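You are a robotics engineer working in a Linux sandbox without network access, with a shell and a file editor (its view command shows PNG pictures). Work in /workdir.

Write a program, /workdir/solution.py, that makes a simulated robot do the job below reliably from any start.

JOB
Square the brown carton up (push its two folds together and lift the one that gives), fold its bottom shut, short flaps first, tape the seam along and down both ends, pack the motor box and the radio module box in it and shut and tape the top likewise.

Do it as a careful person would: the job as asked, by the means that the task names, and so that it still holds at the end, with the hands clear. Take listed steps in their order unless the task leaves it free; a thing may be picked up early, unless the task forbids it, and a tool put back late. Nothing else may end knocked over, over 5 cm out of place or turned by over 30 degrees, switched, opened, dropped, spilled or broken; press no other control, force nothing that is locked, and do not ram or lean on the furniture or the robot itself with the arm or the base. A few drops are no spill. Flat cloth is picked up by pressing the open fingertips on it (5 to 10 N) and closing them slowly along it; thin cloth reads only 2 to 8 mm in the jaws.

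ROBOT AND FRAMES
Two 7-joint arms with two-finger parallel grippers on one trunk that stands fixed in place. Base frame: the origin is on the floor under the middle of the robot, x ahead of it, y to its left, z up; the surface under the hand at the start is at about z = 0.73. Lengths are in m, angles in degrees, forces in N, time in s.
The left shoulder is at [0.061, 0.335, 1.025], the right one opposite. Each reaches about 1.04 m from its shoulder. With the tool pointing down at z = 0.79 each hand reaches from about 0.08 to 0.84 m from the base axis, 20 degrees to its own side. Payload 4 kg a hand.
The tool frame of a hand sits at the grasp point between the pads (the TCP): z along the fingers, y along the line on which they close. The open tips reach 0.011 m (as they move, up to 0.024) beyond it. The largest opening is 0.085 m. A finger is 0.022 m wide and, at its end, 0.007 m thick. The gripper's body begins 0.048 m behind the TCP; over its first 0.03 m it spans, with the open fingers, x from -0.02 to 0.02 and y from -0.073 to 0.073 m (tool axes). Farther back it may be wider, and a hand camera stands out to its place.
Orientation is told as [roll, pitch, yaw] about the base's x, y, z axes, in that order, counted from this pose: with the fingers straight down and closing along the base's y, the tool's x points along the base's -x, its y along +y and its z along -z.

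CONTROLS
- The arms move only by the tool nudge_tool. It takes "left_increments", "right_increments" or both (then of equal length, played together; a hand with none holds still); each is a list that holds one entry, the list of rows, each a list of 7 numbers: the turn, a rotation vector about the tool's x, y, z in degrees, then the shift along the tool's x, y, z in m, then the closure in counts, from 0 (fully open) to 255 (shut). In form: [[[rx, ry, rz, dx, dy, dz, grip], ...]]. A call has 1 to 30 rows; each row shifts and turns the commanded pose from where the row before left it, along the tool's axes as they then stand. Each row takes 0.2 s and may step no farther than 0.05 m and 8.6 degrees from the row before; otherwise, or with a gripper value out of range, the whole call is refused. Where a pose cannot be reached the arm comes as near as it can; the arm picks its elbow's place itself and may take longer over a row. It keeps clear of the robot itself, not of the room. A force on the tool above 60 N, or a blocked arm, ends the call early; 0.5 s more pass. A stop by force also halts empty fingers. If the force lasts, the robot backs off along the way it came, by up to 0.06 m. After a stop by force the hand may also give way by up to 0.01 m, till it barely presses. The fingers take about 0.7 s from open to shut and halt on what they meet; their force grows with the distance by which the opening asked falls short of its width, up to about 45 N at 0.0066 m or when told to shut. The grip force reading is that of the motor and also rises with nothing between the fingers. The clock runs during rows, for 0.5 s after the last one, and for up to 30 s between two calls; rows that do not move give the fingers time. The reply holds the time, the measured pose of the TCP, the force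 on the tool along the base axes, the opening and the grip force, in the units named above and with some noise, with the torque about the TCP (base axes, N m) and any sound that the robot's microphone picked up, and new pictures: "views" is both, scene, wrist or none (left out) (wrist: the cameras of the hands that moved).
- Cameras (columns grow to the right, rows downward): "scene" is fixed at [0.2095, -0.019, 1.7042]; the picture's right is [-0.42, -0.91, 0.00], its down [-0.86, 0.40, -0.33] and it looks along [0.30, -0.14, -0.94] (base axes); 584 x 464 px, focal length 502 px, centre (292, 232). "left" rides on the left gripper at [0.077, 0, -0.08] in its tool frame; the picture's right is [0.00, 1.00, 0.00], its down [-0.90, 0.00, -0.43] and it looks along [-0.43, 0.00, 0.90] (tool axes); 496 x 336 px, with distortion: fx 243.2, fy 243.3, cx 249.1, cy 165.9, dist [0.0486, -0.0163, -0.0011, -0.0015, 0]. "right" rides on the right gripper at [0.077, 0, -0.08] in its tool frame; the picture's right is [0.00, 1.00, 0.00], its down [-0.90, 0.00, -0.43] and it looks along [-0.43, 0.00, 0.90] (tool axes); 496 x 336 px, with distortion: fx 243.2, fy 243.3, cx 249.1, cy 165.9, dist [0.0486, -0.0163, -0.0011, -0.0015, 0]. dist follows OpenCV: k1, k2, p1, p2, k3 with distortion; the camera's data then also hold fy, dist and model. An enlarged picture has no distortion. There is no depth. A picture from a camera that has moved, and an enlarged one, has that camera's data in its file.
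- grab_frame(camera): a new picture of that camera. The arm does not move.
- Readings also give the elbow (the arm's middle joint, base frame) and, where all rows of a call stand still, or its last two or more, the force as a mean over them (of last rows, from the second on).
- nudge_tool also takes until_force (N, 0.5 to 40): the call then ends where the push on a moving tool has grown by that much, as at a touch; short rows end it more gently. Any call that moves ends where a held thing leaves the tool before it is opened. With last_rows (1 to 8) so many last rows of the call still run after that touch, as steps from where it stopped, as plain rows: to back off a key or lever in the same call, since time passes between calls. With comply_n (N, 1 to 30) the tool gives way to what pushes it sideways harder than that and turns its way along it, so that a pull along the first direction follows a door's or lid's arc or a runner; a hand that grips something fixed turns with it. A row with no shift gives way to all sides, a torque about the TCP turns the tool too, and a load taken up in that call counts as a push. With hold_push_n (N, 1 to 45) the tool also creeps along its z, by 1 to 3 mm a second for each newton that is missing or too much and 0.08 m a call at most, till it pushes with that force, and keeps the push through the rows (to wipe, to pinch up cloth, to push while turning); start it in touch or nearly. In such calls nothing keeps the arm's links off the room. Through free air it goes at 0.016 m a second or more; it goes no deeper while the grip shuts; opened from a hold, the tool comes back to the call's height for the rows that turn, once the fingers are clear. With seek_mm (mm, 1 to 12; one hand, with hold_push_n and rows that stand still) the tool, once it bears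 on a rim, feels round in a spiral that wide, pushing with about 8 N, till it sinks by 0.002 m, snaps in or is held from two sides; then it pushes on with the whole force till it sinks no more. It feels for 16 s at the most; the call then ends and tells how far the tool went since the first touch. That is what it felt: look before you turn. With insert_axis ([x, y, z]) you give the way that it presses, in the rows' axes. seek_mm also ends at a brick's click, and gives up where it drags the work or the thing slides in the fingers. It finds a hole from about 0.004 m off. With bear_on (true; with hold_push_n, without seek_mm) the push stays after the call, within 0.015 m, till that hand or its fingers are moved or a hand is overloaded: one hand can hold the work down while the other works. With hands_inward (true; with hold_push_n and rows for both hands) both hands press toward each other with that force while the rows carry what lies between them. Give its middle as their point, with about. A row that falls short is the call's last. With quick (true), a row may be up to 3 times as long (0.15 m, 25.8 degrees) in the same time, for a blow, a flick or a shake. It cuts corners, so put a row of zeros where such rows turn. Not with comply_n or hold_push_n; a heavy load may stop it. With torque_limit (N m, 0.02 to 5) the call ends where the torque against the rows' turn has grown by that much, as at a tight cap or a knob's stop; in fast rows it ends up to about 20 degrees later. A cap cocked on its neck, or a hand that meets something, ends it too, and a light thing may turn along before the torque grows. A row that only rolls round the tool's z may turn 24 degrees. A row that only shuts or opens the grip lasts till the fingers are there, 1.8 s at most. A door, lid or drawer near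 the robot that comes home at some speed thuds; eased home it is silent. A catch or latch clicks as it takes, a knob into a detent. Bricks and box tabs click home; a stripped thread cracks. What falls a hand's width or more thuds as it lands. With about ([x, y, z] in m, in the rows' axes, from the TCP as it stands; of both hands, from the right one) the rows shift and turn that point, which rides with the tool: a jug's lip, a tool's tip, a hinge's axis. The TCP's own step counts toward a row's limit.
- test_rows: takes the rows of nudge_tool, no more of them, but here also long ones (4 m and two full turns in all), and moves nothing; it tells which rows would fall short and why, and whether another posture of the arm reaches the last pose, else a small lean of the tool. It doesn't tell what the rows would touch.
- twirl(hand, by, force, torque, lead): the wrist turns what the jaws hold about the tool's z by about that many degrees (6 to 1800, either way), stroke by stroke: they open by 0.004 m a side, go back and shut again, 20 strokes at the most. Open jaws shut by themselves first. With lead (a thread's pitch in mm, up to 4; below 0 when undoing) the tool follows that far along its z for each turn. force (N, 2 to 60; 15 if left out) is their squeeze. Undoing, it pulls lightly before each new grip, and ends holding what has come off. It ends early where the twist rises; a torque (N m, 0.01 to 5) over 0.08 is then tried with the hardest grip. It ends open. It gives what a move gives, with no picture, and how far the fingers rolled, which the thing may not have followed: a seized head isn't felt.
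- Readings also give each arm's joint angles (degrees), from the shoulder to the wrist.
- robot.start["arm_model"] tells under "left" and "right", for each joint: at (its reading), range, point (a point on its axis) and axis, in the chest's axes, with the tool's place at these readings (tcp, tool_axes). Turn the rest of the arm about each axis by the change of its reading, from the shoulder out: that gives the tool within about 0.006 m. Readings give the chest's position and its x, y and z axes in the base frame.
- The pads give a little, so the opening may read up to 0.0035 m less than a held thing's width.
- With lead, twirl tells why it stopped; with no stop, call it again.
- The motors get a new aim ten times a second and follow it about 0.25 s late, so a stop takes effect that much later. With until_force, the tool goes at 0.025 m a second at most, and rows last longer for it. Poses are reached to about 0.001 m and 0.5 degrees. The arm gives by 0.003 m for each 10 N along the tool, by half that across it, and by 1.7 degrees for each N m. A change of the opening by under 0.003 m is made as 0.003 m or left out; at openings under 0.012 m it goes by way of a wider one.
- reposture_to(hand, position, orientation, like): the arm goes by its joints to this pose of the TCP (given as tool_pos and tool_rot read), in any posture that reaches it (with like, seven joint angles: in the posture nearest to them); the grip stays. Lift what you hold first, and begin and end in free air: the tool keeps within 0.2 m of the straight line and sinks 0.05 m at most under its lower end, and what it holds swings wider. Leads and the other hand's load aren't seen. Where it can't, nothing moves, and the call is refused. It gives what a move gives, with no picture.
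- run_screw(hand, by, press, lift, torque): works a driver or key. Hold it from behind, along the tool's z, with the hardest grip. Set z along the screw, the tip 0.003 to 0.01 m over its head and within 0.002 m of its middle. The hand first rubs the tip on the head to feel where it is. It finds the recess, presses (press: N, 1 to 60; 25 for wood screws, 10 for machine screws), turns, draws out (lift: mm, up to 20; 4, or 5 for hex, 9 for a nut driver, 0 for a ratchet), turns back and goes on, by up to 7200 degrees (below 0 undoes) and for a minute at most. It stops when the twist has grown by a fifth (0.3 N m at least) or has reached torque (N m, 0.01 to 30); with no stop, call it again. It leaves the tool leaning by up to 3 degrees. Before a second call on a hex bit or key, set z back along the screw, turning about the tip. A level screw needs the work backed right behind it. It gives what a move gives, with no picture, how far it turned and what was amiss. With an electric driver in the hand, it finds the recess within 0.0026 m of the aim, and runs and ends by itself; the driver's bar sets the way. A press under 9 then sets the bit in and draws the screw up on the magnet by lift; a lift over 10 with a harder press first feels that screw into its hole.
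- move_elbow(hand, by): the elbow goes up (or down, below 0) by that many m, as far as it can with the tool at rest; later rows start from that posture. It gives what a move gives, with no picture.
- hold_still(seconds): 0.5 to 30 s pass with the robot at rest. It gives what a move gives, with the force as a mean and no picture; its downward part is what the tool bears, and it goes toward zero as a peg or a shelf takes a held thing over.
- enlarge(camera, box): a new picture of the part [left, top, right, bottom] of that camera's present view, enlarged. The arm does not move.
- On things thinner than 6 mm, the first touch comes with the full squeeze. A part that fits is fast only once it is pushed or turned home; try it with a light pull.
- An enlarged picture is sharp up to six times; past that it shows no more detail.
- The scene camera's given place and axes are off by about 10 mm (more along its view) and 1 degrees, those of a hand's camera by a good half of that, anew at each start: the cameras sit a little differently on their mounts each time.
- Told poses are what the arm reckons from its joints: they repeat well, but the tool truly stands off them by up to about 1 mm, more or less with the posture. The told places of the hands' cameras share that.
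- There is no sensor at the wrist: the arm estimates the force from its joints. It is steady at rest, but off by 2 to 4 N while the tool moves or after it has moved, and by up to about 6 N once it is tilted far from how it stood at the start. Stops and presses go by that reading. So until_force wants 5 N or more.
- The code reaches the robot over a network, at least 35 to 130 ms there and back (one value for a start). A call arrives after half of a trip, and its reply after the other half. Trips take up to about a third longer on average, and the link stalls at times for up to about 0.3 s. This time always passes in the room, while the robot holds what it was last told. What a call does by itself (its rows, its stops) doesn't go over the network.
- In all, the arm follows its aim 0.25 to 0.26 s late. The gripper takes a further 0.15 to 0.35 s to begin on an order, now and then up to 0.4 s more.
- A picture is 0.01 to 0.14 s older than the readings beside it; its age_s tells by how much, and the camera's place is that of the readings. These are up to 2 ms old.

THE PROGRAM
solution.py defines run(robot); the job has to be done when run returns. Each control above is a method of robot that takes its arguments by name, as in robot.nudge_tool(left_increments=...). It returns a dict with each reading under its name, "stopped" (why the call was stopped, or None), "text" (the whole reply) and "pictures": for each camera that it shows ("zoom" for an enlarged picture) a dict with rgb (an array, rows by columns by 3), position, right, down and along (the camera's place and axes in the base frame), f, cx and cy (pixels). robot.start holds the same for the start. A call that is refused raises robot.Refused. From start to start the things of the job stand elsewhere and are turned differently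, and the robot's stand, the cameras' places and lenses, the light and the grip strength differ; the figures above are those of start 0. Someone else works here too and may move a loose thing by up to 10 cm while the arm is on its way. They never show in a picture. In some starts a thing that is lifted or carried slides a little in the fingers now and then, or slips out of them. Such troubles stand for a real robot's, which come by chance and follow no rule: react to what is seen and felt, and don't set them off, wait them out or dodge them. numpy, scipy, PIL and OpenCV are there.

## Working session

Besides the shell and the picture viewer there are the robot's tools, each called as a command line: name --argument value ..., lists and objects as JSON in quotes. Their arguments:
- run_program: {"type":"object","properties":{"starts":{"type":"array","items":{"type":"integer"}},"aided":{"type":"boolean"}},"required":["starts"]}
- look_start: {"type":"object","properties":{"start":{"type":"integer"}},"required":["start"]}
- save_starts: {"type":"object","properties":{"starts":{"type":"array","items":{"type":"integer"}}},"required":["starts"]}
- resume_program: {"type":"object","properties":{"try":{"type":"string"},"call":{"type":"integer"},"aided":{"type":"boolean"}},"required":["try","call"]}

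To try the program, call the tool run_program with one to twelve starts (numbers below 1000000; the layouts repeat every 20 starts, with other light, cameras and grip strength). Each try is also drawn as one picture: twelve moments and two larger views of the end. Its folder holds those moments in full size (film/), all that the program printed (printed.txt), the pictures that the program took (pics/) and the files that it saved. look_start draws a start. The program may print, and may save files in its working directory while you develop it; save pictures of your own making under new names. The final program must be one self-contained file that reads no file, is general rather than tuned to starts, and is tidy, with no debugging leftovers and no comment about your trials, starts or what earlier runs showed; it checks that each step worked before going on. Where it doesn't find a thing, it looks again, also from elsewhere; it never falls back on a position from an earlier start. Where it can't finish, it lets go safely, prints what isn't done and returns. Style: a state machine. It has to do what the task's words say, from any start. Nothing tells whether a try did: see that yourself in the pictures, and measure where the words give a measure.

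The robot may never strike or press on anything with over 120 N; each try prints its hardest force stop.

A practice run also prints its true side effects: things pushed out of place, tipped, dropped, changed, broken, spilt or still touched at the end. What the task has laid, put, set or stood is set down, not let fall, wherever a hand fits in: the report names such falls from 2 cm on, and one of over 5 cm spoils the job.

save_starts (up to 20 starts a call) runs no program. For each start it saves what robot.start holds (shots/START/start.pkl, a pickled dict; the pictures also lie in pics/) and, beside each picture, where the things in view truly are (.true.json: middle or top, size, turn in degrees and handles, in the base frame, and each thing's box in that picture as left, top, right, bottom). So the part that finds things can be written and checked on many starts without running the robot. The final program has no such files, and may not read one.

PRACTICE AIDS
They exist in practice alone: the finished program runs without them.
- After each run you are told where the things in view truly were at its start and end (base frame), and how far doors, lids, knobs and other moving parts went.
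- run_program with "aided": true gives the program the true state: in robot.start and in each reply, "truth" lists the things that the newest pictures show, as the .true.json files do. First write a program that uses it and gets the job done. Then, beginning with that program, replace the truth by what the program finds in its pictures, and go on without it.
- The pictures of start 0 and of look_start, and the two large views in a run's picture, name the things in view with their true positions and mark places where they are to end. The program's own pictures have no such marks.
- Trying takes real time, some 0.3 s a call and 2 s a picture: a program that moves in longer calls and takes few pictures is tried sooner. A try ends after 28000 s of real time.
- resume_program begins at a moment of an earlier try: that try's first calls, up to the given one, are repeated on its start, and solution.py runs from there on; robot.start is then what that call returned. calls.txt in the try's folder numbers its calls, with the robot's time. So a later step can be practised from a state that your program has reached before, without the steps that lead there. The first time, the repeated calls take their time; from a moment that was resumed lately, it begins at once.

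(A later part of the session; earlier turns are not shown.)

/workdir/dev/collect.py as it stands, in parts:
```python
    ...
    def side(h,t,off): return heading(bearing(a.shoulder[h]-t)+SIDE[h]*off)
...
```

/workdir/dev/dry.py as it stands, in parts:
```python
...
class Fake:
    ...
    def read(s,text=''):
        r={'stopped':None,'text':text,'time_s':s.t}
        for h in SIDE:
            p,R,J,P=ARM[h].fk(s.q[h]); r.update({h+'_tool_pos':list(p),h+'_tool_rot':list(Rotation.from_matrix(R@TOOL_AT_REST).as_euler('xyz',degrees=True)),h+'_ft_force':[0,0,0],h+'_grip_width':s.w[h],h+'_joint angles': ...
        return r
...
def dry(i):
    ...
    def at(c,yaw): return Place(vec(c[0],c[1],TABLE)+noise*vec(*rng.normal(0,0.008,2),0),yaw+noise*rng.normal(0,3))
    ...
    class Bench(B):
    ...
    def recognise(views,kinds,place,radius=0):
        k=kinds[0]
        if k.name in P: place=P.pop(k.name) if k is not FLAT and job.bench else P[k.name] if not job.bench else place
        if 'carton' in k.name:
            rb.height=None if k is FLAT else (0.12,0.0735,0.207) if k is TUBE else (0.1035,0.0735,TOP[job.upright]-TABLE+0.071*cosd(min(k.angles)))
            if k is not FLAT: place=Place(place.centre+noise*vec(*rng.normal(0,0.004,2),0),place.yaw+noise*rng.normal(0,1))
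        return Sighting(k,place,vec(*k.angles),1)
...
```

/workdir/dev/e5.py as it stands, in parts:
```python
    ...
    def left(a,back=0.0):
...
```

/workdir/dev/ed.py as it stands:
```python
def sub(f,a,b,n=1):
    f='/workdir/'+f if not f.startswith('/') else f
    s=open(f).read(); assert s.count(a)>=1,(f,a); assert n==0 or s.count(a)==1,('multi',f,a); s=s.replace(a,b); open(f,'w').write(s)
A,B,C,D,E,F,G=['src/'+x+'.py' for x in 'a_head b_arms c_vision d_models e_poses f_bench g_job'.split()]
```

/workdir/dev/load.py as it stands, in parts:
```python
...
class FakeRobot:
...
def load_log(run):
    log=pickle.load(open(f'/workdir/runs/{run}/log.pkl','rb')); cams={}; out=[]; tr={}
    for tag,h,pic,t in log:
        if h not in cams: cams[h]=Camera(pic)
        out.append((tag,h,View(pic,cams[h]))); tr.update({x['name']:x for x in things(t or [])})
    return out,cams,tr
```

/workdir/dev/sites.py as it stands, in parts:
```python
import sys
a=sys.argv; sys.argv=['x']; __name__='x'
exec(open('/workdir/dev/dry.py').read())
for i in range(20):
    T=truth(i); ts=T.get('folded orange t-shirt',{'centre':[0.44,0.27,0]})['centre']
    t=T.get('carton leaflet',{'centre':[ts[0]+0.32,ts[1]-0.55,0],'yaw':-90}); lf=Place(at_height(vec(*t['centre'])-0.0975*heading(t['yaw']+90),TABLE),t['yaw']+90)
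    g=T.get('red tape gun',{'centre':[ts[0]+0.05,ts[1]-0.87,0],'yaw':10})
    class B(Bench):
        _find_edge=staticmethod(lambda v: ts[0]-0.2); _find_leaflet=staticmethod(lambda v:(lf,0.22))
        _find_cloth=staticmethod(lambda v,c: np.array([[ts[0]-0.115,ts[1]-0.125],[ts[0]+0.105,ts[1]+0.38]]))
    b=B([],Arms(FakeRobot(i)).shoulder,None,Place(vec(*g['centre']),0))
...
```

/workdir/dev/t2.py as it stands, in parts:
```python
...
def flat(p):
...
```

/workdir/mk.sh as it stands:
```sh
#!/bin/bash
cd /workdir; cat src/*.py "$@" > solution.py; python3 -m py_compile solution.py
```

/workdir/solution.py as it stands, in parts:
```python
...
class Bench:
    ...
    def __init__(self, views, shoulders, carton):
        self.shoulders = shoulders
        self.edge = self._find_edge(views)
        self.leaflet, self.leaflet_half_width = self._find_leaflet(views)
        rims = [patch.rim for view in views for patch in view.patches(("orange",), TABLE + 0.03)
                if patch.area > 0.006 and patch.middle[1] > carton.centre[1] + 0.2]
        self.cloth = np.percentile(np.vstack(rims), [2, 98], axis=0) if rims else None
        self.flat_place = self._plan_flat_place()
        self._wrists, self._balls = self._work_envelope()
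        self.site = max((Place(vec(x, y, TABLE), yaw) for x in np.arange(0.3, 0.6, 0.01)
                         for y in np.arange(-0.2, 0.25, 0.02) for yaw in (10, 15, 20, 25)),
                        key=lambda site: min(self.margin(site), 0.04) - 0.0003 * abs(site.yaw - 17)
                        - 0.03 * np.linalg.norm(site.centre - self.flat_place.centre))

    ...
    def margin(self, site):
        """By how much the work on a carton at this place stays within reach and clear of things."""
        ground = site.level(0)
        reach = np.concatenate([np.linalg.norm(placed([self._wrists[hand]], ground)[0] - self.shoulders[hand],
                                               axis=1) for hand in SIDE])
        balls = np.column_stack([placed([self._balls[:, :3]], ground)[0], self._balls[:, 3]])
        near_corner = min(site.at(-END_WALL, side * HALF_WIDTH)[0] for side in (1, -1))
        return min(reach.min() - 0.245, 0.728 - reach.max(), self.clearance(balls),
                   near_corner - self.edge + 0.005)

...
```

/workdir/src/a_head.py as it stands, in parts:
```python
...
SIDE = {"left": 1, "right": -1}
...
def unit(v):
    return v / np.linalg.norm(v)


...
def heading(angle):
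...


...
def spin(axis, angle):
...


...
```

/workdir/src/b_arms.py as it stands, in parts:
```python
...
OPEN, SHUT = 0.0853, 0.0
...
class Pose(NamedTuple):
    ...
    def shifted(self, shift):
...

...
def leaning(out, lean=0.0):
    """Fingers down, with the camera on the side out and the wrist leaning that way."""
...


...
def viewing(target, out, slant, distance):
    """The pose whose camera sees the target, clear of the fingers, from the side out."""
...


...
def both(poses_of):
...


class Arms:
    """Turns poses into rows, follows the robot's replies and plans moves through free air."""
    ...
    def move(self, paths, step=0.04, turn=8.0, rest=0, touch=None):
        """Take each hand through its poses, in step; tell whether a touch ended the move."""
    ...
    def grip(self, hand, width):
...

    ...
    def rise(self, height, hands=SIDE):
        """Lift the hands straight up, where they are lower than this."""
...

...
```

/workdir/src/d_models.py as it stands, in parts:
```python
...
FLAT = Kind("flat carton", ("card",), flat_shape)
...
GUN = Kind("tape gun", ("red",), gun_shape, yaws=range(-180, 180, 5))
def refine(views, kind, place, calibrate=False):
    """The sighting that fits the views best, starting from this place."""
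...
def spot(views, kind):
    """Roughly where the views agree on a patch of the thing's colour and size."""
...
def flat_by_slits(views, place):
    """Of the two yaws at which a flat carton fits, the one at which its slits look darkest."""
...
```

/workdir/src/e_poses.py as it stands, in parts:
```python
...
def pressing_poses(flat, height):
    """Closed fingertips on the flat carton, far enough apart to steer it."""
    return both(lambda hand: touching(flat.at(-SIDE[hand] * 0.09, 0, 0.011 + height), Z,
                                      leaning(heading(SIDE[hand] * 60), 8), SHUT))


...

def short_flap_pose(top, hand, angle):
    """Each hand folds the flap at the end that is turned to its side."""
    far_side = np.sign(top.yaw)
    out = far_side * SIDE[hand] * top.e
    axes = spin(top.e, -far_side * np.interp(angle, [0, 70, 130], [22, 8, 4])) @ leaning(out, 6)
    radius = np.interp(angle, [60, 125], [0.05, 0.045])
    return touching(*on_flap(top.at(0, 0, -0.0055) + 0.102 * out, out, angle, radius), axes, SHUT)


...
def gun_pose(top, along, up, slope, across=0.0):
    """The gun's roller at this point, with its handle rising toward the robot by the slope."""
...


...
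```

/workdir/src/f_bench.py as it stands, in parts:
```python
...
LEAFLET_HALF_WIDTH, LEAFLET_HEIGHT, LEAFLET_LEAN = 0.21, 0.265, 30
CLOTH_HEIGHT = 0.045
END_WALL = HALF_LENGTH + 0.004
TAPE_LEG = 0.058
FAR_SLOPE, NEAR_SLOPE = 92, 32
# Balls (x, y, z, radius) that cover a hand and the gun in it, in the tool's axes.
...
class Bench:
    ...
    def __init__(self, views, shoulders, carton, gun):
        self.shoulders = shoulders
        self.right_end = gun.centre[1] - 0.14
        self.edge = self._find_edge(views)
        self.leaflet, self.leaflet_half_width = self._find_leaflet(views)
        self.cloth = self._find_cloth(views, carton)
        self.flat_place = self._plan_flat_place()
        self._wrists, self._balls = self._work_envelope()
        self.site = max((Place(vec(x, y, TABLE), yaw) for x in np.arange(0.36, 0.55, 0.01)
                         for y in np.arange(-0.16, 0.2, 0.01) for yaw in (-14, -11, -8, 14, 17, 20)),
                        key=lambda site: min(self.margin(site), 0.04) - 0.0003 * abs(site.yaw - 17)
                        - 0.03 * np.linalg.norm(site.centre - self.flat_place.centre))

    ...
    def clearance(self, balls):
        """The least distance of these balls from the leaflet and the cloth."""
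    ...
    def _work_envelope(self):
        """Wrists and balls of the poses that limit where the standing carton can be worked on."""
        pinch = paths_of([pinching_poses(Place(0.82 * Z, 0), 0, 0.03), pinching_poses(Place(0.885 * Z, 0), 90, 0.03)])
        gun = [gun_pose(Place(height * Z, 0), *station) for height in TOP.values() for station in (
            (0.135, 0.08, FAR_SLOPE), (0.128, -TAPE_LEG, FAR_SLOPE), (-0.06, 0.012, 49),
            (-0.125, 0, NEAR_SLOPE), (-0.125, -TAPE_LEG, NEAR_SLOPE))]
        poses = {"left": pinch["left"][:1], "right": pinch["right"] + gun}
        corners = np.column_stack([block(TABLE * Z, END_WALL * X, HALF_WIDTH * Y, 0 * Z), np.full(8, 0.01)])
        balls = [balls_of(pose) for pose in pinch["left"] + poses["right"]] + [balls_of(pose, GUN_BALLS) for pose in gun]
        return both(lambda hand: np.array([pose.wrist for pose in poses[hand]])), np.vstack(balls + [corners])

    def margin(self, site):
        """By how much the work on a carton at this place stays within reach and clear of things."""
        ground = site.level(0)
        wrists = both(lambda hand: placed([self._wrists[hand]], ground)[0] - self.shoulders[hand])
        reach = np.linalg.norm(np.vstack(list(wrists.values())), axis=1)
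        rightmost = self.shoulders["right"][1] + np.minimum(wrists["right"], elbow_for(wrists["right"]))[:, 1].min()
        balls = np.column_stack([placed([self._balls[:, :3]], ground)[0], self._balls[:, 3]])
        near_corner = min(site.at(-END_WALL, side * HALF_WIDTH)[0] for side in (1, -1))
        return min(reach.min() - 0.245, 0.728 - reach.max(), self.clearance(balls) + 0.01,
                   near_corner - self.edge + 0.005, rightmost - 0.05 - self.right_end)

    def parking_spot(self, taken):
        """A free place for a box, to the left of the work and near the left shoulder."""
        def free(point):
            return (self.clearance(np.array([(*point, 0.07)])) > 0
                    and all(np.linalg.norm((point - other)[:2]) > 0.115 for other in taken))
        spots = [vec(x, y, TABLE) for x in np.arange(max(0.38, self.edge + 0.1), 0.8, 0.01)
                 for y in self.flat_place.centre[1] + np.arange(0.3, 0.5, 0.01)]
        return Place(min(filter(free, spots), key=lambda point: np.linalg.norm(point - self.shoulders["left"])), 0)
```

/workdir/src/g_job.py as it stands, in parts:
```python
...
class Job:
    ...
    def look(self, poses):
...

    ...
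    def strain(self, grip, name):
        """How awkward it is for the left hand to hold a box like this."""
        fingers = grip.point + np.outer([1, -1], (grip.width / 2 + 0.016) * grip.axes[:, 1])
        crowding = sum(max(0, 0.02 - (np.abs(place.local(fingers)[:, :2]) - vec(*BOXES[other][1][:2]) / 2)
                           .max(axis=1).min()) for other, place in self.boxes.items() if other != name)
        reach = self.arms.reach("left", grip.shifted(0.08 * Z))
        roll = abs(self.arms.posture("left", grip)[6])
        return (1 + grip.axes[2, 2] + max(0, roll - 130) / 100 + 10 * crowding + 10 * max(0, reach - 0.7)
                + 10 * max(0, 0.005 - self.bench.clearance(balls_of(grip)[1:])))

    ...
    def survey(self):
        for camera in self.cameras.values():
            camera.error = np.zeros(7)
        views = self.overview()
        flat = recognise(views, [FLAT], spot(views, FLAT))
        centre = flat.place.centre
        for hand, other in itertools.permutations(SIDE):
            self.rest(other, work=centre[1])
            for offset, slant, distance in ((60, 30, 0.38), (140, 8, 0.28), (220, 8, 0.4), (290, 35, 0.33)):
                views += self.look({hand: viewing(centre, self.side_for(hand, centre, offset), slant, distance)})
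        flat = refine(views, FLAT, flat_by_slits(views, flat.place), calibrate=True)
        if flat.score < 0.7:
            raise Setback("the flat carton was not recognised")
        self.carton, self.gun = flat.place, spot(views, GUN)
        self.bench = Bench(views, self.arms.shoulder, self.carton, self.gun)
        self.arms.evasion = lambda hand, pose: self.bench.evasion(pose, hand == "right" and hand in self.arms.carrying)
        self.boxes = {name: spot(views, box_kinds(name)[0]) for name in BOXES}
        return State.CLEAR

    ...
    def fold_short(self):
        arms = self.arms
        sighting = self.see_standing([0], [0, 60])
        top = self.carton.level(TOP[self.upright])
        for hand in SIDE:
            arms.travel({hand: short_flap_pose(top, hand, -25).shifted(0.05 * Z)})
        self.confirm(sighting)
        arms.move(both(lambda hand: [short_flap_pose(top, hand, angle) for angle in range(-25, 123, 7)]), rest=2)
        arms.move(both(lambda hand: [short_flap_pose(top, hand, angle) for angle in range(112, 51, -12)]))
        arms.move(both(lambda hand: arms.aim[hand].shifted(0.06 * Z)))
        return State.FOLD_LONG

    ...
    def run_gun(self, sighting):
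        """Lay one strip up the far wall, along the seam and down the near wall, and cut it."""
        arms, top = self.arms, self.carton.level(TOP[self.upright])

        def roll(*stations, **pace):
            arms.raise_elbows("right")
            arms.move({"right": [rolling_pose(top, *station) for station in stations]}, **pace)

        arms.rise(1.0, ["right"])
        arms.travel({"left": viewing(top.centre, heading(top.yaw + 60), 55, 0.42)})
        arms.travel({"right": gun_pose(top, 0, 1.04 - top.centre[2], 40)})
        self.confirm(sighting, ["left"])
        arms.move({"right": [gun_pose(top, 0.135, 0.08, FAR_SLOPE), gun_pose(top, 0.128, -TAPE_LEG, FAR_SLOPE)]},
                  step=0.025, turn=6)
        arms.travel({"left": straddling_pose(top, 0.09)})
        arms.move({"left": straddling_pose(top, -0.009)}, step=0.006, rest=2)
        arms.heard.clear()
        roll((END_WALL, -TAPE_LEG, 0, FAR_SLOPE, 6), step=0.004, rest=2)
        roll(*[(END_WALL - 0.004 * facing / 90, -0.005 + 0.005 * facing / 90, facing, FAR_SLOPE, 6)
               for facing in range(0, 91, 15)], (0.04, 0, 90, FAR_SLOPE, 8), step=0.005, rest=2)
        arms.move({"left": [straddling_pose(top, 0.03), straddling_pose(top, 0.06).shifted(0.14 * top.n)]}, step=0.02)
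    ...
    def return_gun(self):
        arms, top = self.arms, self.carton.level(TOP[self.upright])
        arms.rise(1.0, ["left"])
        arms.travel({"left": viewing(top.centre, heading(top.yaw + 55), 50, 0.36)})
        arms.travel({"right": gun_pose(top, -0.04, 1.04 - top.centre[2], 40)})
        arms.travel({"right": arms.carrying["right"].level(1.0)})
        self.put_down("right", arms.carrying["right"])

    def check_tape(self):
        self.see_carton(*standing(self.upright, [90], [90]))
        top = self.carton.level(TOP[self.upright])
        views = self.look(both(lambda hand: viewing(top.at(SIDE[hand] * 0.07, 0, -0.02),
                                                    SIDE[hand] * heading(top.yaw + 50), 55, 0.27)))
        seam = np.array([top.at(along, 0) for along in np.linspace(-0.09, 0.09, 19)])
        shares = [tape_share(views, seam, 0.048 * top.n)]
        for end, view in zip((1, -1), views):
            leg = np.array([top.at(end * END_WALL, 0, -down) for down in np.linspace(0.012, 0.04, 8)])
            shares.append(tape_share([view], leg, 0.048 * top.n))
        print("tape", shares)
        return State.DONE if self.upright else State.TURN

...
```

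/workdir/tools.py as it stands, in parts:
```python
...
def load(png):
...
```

```bash
cd /workdir && python3 - <<'EOF'
exec(open('/workdir/dev/ed.py').read())
sub(E,'''    """Each hand folds the flap at the end that is turned to its side."""
    far_side = np.sign(top.yaw)
''','''    """The hand on the carton's side of the robot folds the near flap, the other one the far flap."""
    far_side = np.sign(0.1 - top.centre[1])
''')
sub(F,'''for y in np.arange(-0.16, 0.2, 0.01) for yaw in (-14, -11, -8, 14, 17, 20)),''','''for ys, yaws in SITES for y in ys for yaw in yaws),''')
sub(F,'''CLOTH_HEIGHT = 0.045
''','''CLOTH_HEIGHT = 0.045
# The ys and yaws at which the gun can pass to the right of its arm's shoulder, and to the left.
SITES = ((np.arange(-0.16, 0.04, 0.01), (14, 17, 20)), (np.arange(0.16, 0.21, 0.01), (-2, 1, 4)))
''')
sub(G,"viewing(top.centre, heading(top.yaw + 60), 55, 0.42)","viewing(top.centre, heading(85), 50, 0.4)")
sub(G,"viewing(top.centre, heading(top.yaw + 55), 50, 0.36)","viewing(top.centre, heading(85), 50, 0.4)")
EOF
python3 dev/sites.py | sed 's/.*site//' | cat -n | awk '{$1=$1-1};1' | tr '\n' ';'; echo; python3 dev/dry.py 7 | cut -c1-170; python3 - <<'EOF'
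import sys
exec(open('/workdir/dev/load.py').read())
for run in ('045_start7','045_start8','044_start1'):
    out,cams,tr=load_log(run); views=[v for t,h,v in out][:12]
    print(run,[t for t,h,v in out][:14])
    fl=recognise(views[:4],[FLAT],spot(views[:4],FLAT)); fl=refine(views,FLAT,flat_by_slits(views,fl.place),calibrate=True)
    b=Bench(views,Arms(FakeRobot(int(run.split('t')[-1]))).shoulder,fl.place,spot(views,GUN))
    print(b.leaflet,b.leaflet_half_width,b.cloth.ravel(),b.right_end,b.site,b.margin(b.site))
    for n in('carton leaflet','folded orange t-shirt','red tape gun'): print('   ',n,tr[n]['centre'],tr[n]['size'],tr[n]['yaw'])
EOF
```

```text
0 [ 0.46 -0.12] 17 0.042;1 [ 0.42 -0.14] 17 0.018;2 [ 0.49 -0.12] 14 0.037;3 [ 0.44 -0.14] 17 0.022;4 [ 0.46 -0.13] 17 0.043;5 [ 0.45 -0.11] 20 0.024;6 [ 0.46 -0.05] 20 0.029;7 [0.45 0.2 ] 1 0.01;8 [ 0.44 -0.16] 14 0.026;9 [ 0.49 -0.04] 17 0.025;10 [ 0.47 -0.1 ] 17 0.04;11 [ 0.47 -0.1 ] 17 0.04;12 [ 0.47 -0.02] 20 0.026;13 [ 0.48 -0.07] 17 0.03;14 [ 0.46 -0.04] 20 0.024;15 [ 0.49 -0.1 ] 14 0.035;16 [0.47 0.01] 20 0.021;17 [ 0.48 -0.07] 17 0.032;18 [ 0.42 -0.16] 17 0.022;19 [ 0.48 -0.1 ] 17 0.039;
== 7: site [0.45 0.2 ] 1 m=0.010 flat [0.39  0.033] t=790 calls=376 []
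     fold_short:329 rSHORT=5 rJ4lo=10
     check_tape:420/T lSHORT=17
     turn:432/carry_carton:172 lleaf/cloth=2
     turn:432/carry_carton:174 lleaf/cloth=2
     U.tape:359/run_gun:388 rleaf/cloth=3
     U.tape:359/run_gun:393/roll:381 rleaf/cloth=3
     U.check_tape:420/T rJ6=-3
     U.withdraw:124 lJ6hi=117 rJ6=1
045_start7 ['survey', 'survey', 'survey', 'survey', 'cal', 'cal', 'cal', 'cal', 'cal', 'cal', 'cal', 'cal', 'gun', 'gun']
Place(centre=array([ 0.5473, -0.1313,  0.73  ]), yaw=0) 0.21243306188535688 [0.2773 0.2869 0.4935 0.7945] -0.6201782171190698 Place(centre=array([0.44, 0.2 , 0.73]), yaw=-2) 0.01173935982630042
    carton leaflet [0.645, -0.132, 0.863] [0.42, 0.193, 0.265] -89.0
    folded orange t-shirt [0.393, 0.422, 0.74] [0.215, 0.244, 0.021] -91.0
    red tape gun [0.518, -0.494, 0.759] [0.307, 0.125, 0.058] -7.0
045_start8 ['survey', 'survey', 'survey', 'survey', 'cal', 'cal', 'cal', 'cal', 'cal', 'cal', 'cal', 'cal', 'gun', 'gun']
Place(centre=array([ 0.6309, -0.2074,  0.73  ]), yaw=-4) 0.21853788269701255 [0.3264 0.1651 0.5407 0.6468] -0.7767827491048148 Place(centre=array([ 0.43, -0.14,  0.73]), yaw=17) 0.02234337088493432
    carton leaflet [0.729, -0.195, 0.863] [0.42, 0.193, 0.265] -93.0
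    folded orange t-shirt [0.443, 0.272, 0.74] [0.215, 0.244, 0.021] -91.0
    red tape gun [0.519, -0.647, 0.759] [0.307, 0.125, 0.058] -4.0
044_start1 ['survey', 'survey', 'survey', 'survey', 'cal', 'cal', 'cal', 'cal', 'cal', 'cal', 'cal', 'cal', 'gun', 'gun']
Place(centre=array([ 0.6173, -0.2621,  0.73  ]), yaw=-6) 0.23260873127594048 [0.2782 0.1857 0.4936 0.7058] -0.6997812025811202 Place(centre=array([ 0.42, -0.14,  0.73]), yaw=17) 0.017798359914362627
    carton leaflet [0.718, -0.246, 0.863] [0.42, 0.193, 0.265] -97.0
    folded orange t-shirt [0.393, 0.322, 0.74] [0.215, 0.244, 0.021] -91.0
    red tape gun [0.393, -0.533, 0.759] [0.307, 0.125, 0.058] 20.0
```

```bash
cd /workdir && python3 - <<'EOF'
exec(open('/workdir/dev/ed.py').read())
sub(E,'''def short_flap_pose(top, hand, angle):
    """The hand on the carton's side of the robot folds the near flap, the other one the far flap."""
    far_side = np.sign(0.1 - top.centre[1])
    out = far_side * SIDE[hand] * top.e
    axes = spin(top.e, -far_side * np.interp(angle, [0, 70, 130], [22, 8, 4])) @ leaning(out, 6)
''','''def end_for(top, hand):
    """The way to the hand's end of the carton: the near end for the hand that it stands in front of."""
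    return np.sign(0.1 - top.centre[1]) * SIDE[hand] * top.e


def short_flap_pose(top, hand, angle):
    out = end_for(top, hand)
    axes = spin(end_for(top, "right"), np.interp(angle, [0, 70, 130], [22, 8, 4])) @ leaning(out, 6)
''')
sub(G,'''        arms.move(both(lambda hand: arms.aim[hand].shifted(0.06 * Z)))
''','''        arms.rise(top.centre[2] + 0.1)
''')
sub(G,'''        views = self.look(both(lambda hand: viewing(top.at(SIDE[hand] * 0.07, 0, -0.02),
                                                    SIDE[hand] * heading(top.yaw + 50), 55, 0.27)))
''','''        ends = both(lambda hand: end_for(top, hand))
        views = self.look(both(lambda hand: viewing(top.at(0, 0, -0.02) + 0.07 * ends[hand],
                                                    unit(ends[hand] + 1.2 * SIDE[hand] * top.n), 55, 0.27)))
''')
sub(G,'''        for end, view in zip((1, -1), views):
            leg = np.array([top.at(end * END_WALL, 0, -down) for down''','''        for end, view in zip(ends.values(), views):
            leg = np.array([top.at(0, 0, -down) + END_WALL * end for down''')
EOF
(python3 dev/dry.py -r 1 0 1 2 3 4 5 6 7 8 9 > /tmp/a.txt &  python3 dev/dry.py -r 1 10 11 12 13 14 15 16 17 18 19 > /tmp/b.txt; wait); cat /tmp/a.txt /tmp/b.txt | grep -v 'T rJ6hi=117$' | sed 's/flat.*calls=[0-9]*//' | cut -c1-150
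```

```text
== 0: site [ 0.46 -0.12] 17 m=0.042  []
     survey:244/T arms=6
== 1: site [ 0.42 -0.14] 17 m=0.018  []
     turn:433/carry_carton:165 lJ4hi=145
     U.tape:359/run_gun:388 rleaf/cloth=-1
     U.tape:359/run_gun:393/roll:382 rleaf/cloth=2
== 2: site [ 0.49 -0.11] 14 m=0.035  []
== 3: site [ 0.43 -0.15] 17 m=0.031  []
     survey:244/T arms=9
     U.tape:359/run_gun:388 rleaf/cloth=2
== 4: site [ 0.46 -0.13] 17 m=0.043  []
== 5: site [ 0.45 -0.11] 20 m=0.024  []
== 6: site [ 0.46 -0.08] 20 m=0.030  []
== 7: site [0.45 0.2 ] 1 m=0.010  []
     turn:433/carry_carton:172 lleaf/cloth=2
     turn:433/carry_carton:174 lleaf/cloth=2
     U.tape:359/run_gun:388 rleaf/cloth=-6
     U.tape:359/run_gun:393/roll:381 rleaf/cloth=-6
     U.tape:359/run_gun:393/roll:382 rleaf/cloth=-3
== 8: site [ 0.44 -0.16] 14 m=0.026  []
== 9: site [ 0.49 -0.05] 17 m=0.026  []
== 10: site [ 0.47 -0.1 ] 17 m=0.040  []
== 11: site [ 0.47 -0.1 ] 17 m=0.040  []
== 12: site [ 0.47 -0.02] 20 m=0.026  []
     align:266/T arms=4
     align:268/lower:135 arms=7
== 13: site [ 0.48 -0.08] 17 m=0.034  []
== 14: site [ 0.46 -0.05] 20 m=0.025  []
== 15: site [ 0.49 -0.1 ] 14 m=0.035  []
     U.pack:448 lJ4lo=9
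     U.pack:451 lJ4lo=9
== 16: site [0.47 0.02] 20 m=0.020  []
== 17: site [ 0.48 -0.07] 17 m=0.032  []
== 18: site [ 0.42 -0.16] 17 m=0.022  []
     survey:244/T arms=6
     U.tape:359/run_gun:388 rleaf/cloth=-6
     U.tape:359/run_gun:393/roll:382 rleaf/cloth=-3
== 19: site [ 0.48 -0.1 ] 17 m=0.039  []
```

```bash
cd /workdir && python3 dev/dry.py -v -r 1 15 2>&1 | grep -E '^(U.pack|clear)' | awk '{$1=$1};1' | cut -c1-110 | awk 'NR%2==0' | head -60; python3 dev/dry.py -v -r 1 18 2>&1 | grep -E '^(survey)' | awk '{$1=$1};1' | cut -c1-110 | head -30
```

```text
clear:255/rest:116/T r[-6, 17, 0, 89, -7, 73, 0]
clear:258/pick_box:209/see_box:192/T l[15, 11, -5, 101, 10, 63, 57]
clear:258/pick_box:211/T l[14, 33, -15, 98, 11, 50, 73]
clear:258/pick_box:216/take:141/lower:135 l[17, 43, -12, 102, 14, 35, 70]
clear:258/pick_box:217 l[15, 35, -15, 99, 11, 47, 73]
clear:258/park_box:230/put_down:154/T l[4, 57, 13, 46, -11, 76, 5]
clear:258/park_box:230/put_down:156/release:149 l[4, 63, 12, 52, -12, 64, 6]
clear:258/park_box:230/put_down:157 l[3, 55, 13, 39, -11, 86, 4]
clear:258/pick_box:209/see_box:192/T l[34, 29, -7, 87, 16, 58, 56]
clear:258/pick_box:211/T l[52, 35, -7, 81, 17, 62, 36]
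clear:258/pick_box:211/T l[53, 41, 10, 80, -7, 58, -30]
clear:258/pick_box:216/take:141/lower:135 l[52, 50, 8, 84, -9, 46, -29]
clear:258/pick_box:217 l[53, 43, 9, 81, -8, 56, -30]
clear:258/park_box:230/put_down:154/T l[10, 66, 12, 28, -11, 85, -4]
clear:258/park_box:230/put_down:156/release:149 l[9, 79, 12, 16, -11, 84, -5]
clear:258/park_box:230/put_down:157 l[10, 61, 12, 28, -10, 90, -4]
U.pack:440/see_standing:100/T l[12, 40, -5, 59, -28, 86, -78] r[1, 37, 13, 64, -34, 98, -53]
U.pack:442/pick_box:209/see_box:192/T l[11, 44, -10, 49, -11, 88, -32]
U.pack:442/pick_box:209/see_box:192/T l[13, 54, -15, 34, 18, 90, 51]
U.pack:442/pick_box:209/see_box:192/T l[19, 59, 2, 28, 15, 88, 99]
U.pack:442/pick_box:211/T l[16, 53, 11, 53, -1, 60, 26]
U.pack:442/pick_box:216/take:140 l[15, 55, 14, 62, -13, 45, 0]
U.pack:442/pick_box:216/take:142 l[15, 60, 13, 64, -14, 38, 0]
U.pack:445/T l[15, 48, 16, 49, -11, 65, -2]
U.pack:446/T l[22, 49, -3, 43, 0, 86, 66]
U.pack:446/T l[29, 59, -20, 28, 2, 103, 123]
U.pack:448 l[34, 67, 2, 8, -17, 115, 126]
U.pack:450/release:149 l[35, 70, 3, 39, -16, 83, 135]
U.pack:451 l[34, 67, 2, 8, -17, 115, 126]
U.pack:440/see_standing:100/T l[31, 50, 14, 41, -30, 98, 46] r[1, 37, 13, 64, -34, 98, -53]
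U.pack:440/see_standing:100/T elbow l [24, 45, 4, 49, -27, 92, 1]
U.pack:440/see_standing:100/T l[23, 40, 17, 60, -42, 91, -70] r[1, 37, 13, 64, -34, 98, -53]
U.pack:442/pick_box:209/see_box:192/T l[20, 41, 14, 54, -28, 91, -28]
U.pack:442/pick_box:209/see_box:192/T l[15, 45, 6, 50, 0, 83, 55]
U.pack:442/pick_box:211/T l[10, 50, 7, 51, 6, 75, 65]
U.pack:442/pick_box:211/T l[5, 57, 16, 46, -14, 77, 6]
U.pack:442/pick_box:216/take:141/lower:135 l[5, 63, 15, 52, -15, 65, 8]
U.pack:442/pick_box:217 l[5, 58, 16, 48, -14, 74, 7]
U.pack:446/T l[31, 39, 18, 64, -12, 77, -21]
U.pack:448 l[57, 43, 19, 58, -13, 80, -55]
U.pack:450/release:149 l[56, 54, 16, 72, -16, 54, -51]
U.pack:451 l[57, 43, 19, 58, -13, 80, -55]
survey:238/overview:78/T l[42, 16, 20, 81, -5, 83, 104] r[-22, 13, 5, 90, -1, 76, -98]
survey:238/overview:78/T l[36, 15, 26, 80, -7, 84, 95] r[-19, 12, -4, 90, 0, 77, -64]
survey:238/overview:78/T l[36, 15, 26, 80, -7, 84, 95] r[-15, 12, -14, 89, 3, 78, -32]
survey:238/overview:78/T l[36, 15, 26, 80, -7, 84, 95] r[-12, 13, -24, 87, 5, 80, 0]
survey:238/overview:78/T l[36, 15, 26, 80, -7, 84, 95] r[-7, 17, -34, 82, 9, 83, 32]
survey:238/overview:78/T l[36, 15, 26, 80, -7, 84, 95] r[-1, 24, -44, 74, 17, 87, 64]
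survey:238/overview:78/T elbow r [26, 18, 1, 75, 0, 85, 79]
survey:238/overview:78/T l[51, 31, 22, 56, -11, 93, 72] r[4, 12, 10, 83, -2, 83, 110]
survey:242/rest:116/T r[-8, 17, 21, 81, -6, 82, 98]
survey:242/rest:116/T r[-22, 29, 31, 67, -15, 86, 82]
survey:242/rest:116/T elbow r [-38, 28, 4, 66, -1, 85, 72]
survey:244/T l[69, 37, 13, 55, 0, 81, 89]
survey:244/T l[81, 56, 9, 28, 9, 88, 110]
survey:244/T l[72, 57, 10, 32, -2, 84, 75]
survey:244/T l[65, 62, 11, 28, -12, 87, 46]
survey:244/T l[69, 57, 18, 29, -15, 90, 2]
survey:244/T l[73, 54, 25, 28, -18, 95, -34]
survey:244/T elbow l [68, 54, 4, 28, -1, 94, -39]
survey:244/T l[59, 55, 4, 31, -13, 88, -66]
survey:244/T l[50, 61, 2, 27, -25, 89, -93]
survey:242/rest:116/T l[38, 34, 0, 72, -16, 75, -53]
survey:242/rest:116/T l[20, 18, 0, 89, -7, 75, -12]
survey:242/rest:116/T l[-1, 11, 5, 90, -1, 77, 37]
survey:244/T r[-18, 12, -9, 96, 11, 66, 78]
survey:244/T r[6, 13, -24, 103, 24, 69, 71]
survey:244/T r[-7, 12, -13, 110, 12, 53, 55]
survey:244/T r[-20, 12, -5, 118, -2, 46, 49]
survey:244/T r[-8, 11, 0, 104, 0, 60, -2]
survey:244/T r[0, 11, 5, 94, 1, 71, -43]
survey:244/T r[-13, 11, 13, 103, -15, 63, -50]
```

```bash
cd /workdir && python3 - <<'EOF'
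exec(open('/workdir/dev/ed.py').read())
sub(F,"self.clearance(balls) + 0.01,","self.clearance(balls),")
sub(F,"(0.128, -TAPE_LEG, FAR_SLOPE)","(0.126, -TAPE_LEG, FAR_SLOPE)")
sub(G,"gun_pose(top, 0.128, -TAPE_LEG, FAR_SLOPE)","gun_pose(top, 0.126, -TAPE_LEG, FAR_SLOPE)")
sub(F,"np.arange(0.3, 0.5, 0.01)","np.arange(0.3, 0.6, 0.01)")
sub(G,"return (1 + grip.axes[2, 2] + max(0, roll - 130) / 100 + 10 * crowding + 10 * max(0, reach - 0.7)","return (1 + grip.axes[2, 2] + max(0, roll - 130) / 100 + 10 * crowding + 20 * max(0, reach - 0.71)")
sub(G,"        centre = flat.place.centre\n","        centre = np.maximum(flat.place.centre, (0.45, -0.25, 0))\n")
sub(E,"leaning(heading(SIDE[hand] * 60), 8), SHUT))","leaning(heading(SIDE[hand] * 70), 14), SHUT))")
EOF
python3 dev/sites.py | sed 's/.*site//' | cat -n | awk '{$1=$1-1};1' | tr '\n' ';'; echo
cat > dev/all.sh <<'EOF'
cd /workdir; (python3 dev/dry.py -r $1 0 1 2 3 4 5 6 7 8 9 > /tmp/a.txt &  python3 dev/dry.py -r $1 10 11 12 13 14 15 16 17 18 19 > /tmp/b.txt; wait); cat /tmp/a.txt /tmp/b.txt | grep -v 'T rJ6hi=117$' | sed 's/: site.*calls=[0-9]* \[\]//' | cut -c1-150 | awk '/^==/{h=$0;if(length($0)>8){print;h=""};next}{if(h)print h;h="";print}'
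EOF
bash dev/all.sh 1; bash dev/all.sh 2
```

```text
0 [ 0.46 -0.13] 17 0.045;1 [ 0.42 -0.13] 17 0.01;2 [ 0.49 -0.12] 14 0.037;3 [ 0.44 -0.16] 20 0.017;4 [ 0.46 -0.14] 17 0.04;5 [ 0.45 -0.12] 20 0.017;6 [ 0.46 -0.07] 20 0.025;7 [0.43 0.2 ] 1 0.002;8 [ 0.42 -0.16] 17 0.022;9 [ 0.49 -0.04] 17 0.025;10 [ 0.47 -0.1 ] 17 0.04;11 [ 0.47 -0.1 ] 17 0.04;12 [ 0.47 -0.02] 20 0.026;13 [ 0.48 -0.07] 17 0.03;14 [ 0.46 -0.05] 20 0.019;15 [ 0.49 -0.1 ] 14 0.035;16 [0.47 0.01] 20 0.021;17 [ 0.48 -0.07] 17 0.032;18 [ 0.42 -0.15] 17 0.017;19 [ 0.48 -0.1 ] 17 0.039;
== 1
     turn:433/carry_carton:165 lJ4hi=145
     turn:433/carry_carton:175 lJ4hi=144
== 3
     U.tape:359/run_gun:388 rleaf/cloth=4
== 7
     turn:433/carry_carton:172 lleaf/cloth=2
     turn:433/carry_carton:174 lleaf/cloth=2
     U.tape:359/run_gun:388 rleaf/cloth=1
     U.tape:359/run_gun:393/roll:381 rleaf/cloth=1
     U.tape:359/run_gun:393/roll:382 rleaf/cloth=1
== 1
     U.tape:359/run_gun:388 rleaf/cloth=4
== 3
     U.tape:359/run_gun:388 rleaf/cloth=2
== 5
     stand:317/carry_carton:177/rest:116/T rwall=17
== 7
     tape:359/run_gun:401 rJ4hi=144
     tape:359/run_gun:403/roll:382 rJ4hi=144
     turn:433/carry_carton:172 lleaf/cloth=2
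     turn:433/carry_carton:174 lleaf/cloth=2
     U.tape:359/run_gun:401 rJ4hi=144
== 14
     U.tape:355/see_standing:103/carry_carton:165 lJ4hi=145
```

```bash
cd /workdir && ./mk.sh dev/hook.py
```

```text
(no output)
```

run_program --starts '[0]' --aided true

```text
start 0: the program ran to its end; ended at 1011 s after 637 calls; force stops 1, the hardest at 65 N; side effects: carton right is still touched; picture: runs/053_start0/film.png
truly, at the start (base frame, m): brown carton middle [0.425, -0.204, 0.732], turned -88.0 degrees; motor box middle [0.496, 0.079, 0.75], turned 68.0 degrees; brown carton inside top [0.383, -0.205, 0.803], turned -88.0 degrees; radio module box middle [0.693, 0.027, 0.746], turned 99.0 degrees; brown carton back wall middle [0.429, -0.344, 0.741], turned to 178.0 degrees (shut 90.0, open 0.0); brown carton back top flap middle [0.513, -0.342, 0.741], turned to 0.0 degrees (shut 90.0, open 0.0); brown carton front top flap middle [0.509, -0.202, 0.732], turned to 0.0 degrees (shut 90.0, open 0.0); brown carton back bottom flap middle [0.345, -0.346, 0.741], turned to 0.0 degrees (shut 90.0, open 0.0); brown carton left wall middle [0.424, -0.174, 0.738], turned to 2.0 degrees (shut 90.0, open 0.0); brown carton left top flap middle [0.504, -0.172, 0.738], turned to 0.0 degrees (shut 90.0, open 0.0); folded orange t-shirt middle [0.49, 0.268, 0.761], turned -89.0 degrees; brown carton front bottom flap middle [0.341, -0.206, 0.732], turned to 0.0 degrees (shut 90.0, open 0.0); brown carton left bottom flap middle [0.345, -0.176, 0.738], turned to 0.0 degrees (shut 90.0, open 0.0); carton leaflet middle [0.827, -0.284, 0.863], turned -94.0 degrees; red tape gun middle [0.511, -0.629, 0.759], turned 0.0 degrees
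truly, at the end (base frame, m): brown carton middle [0.221, -0.092, 0.828], turned -179.0 degrees; motor box middle [0.669, 0.339, 0.75], turned 90.0 degrees; brown carton inside top [0.194, -0.164, 0.86], turned -179.0 degrees; radio module box middle [0.67, 0.219, 0.746], turned 180.0 degrees; brown carton left wall middle [0.298, -0.163, 0.894], turned to 89.1 degrees (shut 90.0, open 0.0); brown carton left top flap middle [0.35, -0.163, 0.833], turned to 0.9 degrees (shut 90.0, open 0.0); folded orange t-shirt middle [0.49, 0.268, 0.761], turned -89.0 degrees; brown carton left bottom flap middle [0.242, -0.163, 0.905], turned to 89.4 degrees (shut 90.0, open 0.0); folded orange t-shirt middle [0.493, 0.272, 0.74], turned -91.0 degrees; brown carton back wall middle [0.221, -0.236, 0.828], turned to 90.9 degrees (shut 90.0, open 0.0); brown carton back bottom flap middle [0.187, -0.201, 0.866], turned to 85.1 degrees (shut 90.0, open 0.0); brown carton back top flap middle [0.276, -0.233, 0.764], turned to 5.3 degrees (shut 90.0, open 0.0); brown carton front bottom flap middle [0.188, -0.128, 0.867], turned to 85.1 degrees (shut 90.0, open 0.0); red tape gun middle [0.515, -0.629, 0.759], turned -1.0 degrees; brown carton right bottom flap middle [0.142, -0.166, 0.818], turned to 89.4 degrees (shut 90.0, open 0.0); brown carton front top flap middle [0.276, -0.092, 0.764], turned to 0.1 degrees (shut 90.0, open 0.0)
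truly, parts that move: brown carton back wall turns from 90 (shut) to 0 (open) degrees: 178 at the start, 45 to 178 on the way, 90.9 at the end; brown carton back top flap turns from 90 (shut) to 0 (open) degrees: 0 at the start, -1.7 to 6.2 on the way, 5.3 at the end; brown carton front top flap turns from 90 (shut) to 0 (open) degrees: 0 at the start, -0.2 to 9.5 on the way, 0.1 at the end; brown carton back bottom flap turns from 90 (shut) to 0 (open) degrees: 0 at the start, 0 to 90.2 on the way, 85.1 at the end; brown carton left wall turns from 90 (shut) to 0 (open) degrees: 2 at the start, 2 to 135 on the way, 89.1 at the end; brown carton left top flap turns from 90 (shut) to 0 (open) degrees: 0 at the start, 0 to 2.6 on the way, 0.9 at the end; brown carton front bottom flap turns from 90 (shut) to 0 (open) degrees: 0 at the start, 0 to 90.3 on the way, 85.1 at the end; brown carton left bottom flap turns from 90 (shut) to 0 (open) degrees: 0 at the start, 0 to 109.5 on the way, 89.4 at the end
 l lag [-1.  4.  2.] F [-1.  2. -2.] r lag [-3.  2. -2.] F [-2.  2. -1.]
   [608] saw upturned carton [ 0.254 -0.141] -48.5 [91. 90. 90. 90.] q=0.27 moved 37 err [33.  23.4] 40.5 BBF85 BTF5 BW91 FBF85 FTF0 LBF89 LTF1 LW89 RTF-0 (0.7s)
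      [609] sweep l lag [-0.  4.  2.] F [ 0.  2. -1.] r lag [-3.  3. -2.] F [ 1.  0. -0.]
      [610] sweep l lag [1. 3. 1.] F [-1.  1.  0.] r lag [-3.  2. -1.] F [ 0. -0.  0.]
      [611] sweep l lag [1. 3. 1.] F [-1.  2.  1.] r lag [-3.  2. -1.] F [-2.  1.  0.]
      [612] sweep l lag [1. 3. 1.] F [-1.  0.  0.] r lag [-3.  2. -0.] F [-1.  1. -0.]
      [615] sweep l lag [-1.  3.  2.] F [-1.  2. -0.] r lag [-3.  1. -1.] F [-2.  1.  1.]
      [618] sweep l lag [-1.  3.  2.] F [-0.  2. -0.] r lag [-3.  2. -2.] F [-1.  2. -0.]
      [619] sweep l lag [-1.  3.  2.] F [1. 3. 0.] r lag [-3.  2. -2.] F [-0.  0.  0.]
      [620] sweep l lag [-1.  3.  2.] F [-1.  2. -0.] r lag [-3.  2. -2.] F [-1.  1.  0.]
      [621] sweep l lag [-1.  4.  2.] F [-0.  3. -0.] r lag [-4.  2. -3.] F [1. 0. 1.]
   [623] saw upturned carton [ 0.252 -0.136] -48.3 [88. 90. 91. 90.] q=0.23 moved 42 err [30.9 28.1] 40.7 BBF85 BTF5 BW91 FBF85 FTF0 LBF89 LTF1 LW89 RTF-0 (0.7s)
      [624] sweep l lag [-0.  4.  2.] F [-1.  1. -1.] r lag [-3.  3. -3.] F [-1.  1.  0.]
      [625] sweep l lag [0. 4. 2.] F [-2.  1.  0.] r lag [-4.  2. -2.] F [-1.  1. -0.]
      [626] sweep l lag [1. 3. 1.] F [-1.  1. -1.] r lag [-3.  2. -1.] F [ 0.  0. -0.]
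      [627] sweep l lag [1. 3. 1.] F [ 1.  1. -0.] r lag [-3.  3. -1.] F [-1.  2.  1.]
      [630] sweep l lag [-0.  3.  3.] F [-1.  2. -1.] r lag [-4.  3. -2.] F [0. 0. 0.]
      at [('check_tape', 1422), ('see_carton', 1097), ('see', 1093)] (array([ 0.466, -0.013,  1.094]), [45, 30, 11, 56, -6, 92, 69]) (array([ 0.462, -0.351,  1.089]), [-16, 13, -16, 84, 3, 82, 104])
setback: the upturned carton was not recognised
      [633] rise l lag [-2.  3.  2.] F [-0.  2. -1.] r lag [-4.  2. -2.] F [ 0.  0. -0.]
      [634] sweep l lag [-0.  3.  2.] F [0. 1. 0.] r lag [-3.  1. -2.] F [-0.  1.  0.]
      [635] sweep l lag [ 2.  4. -0.] F [ 0. -0.  0.] r lag [-4.  2. -2.] F [-1.  1.  1.]
      [636] rise l lag [2. 3. 0.] F [ 0. -0.  0.] r lag [-4.  2. -2.] F [-1.  1.  1.]
      [637] sweep l lag [2. 3. 0.] F [ 0. -0. -0.] r lag [-4.  2. -2.] F [-1.  1.  1.]
not done: check the tape, turn the carton upright, pack the boxes, fold the short flaps at the top, fold the long flaps at the top, tape the seam at the top, check the tape at the top
```

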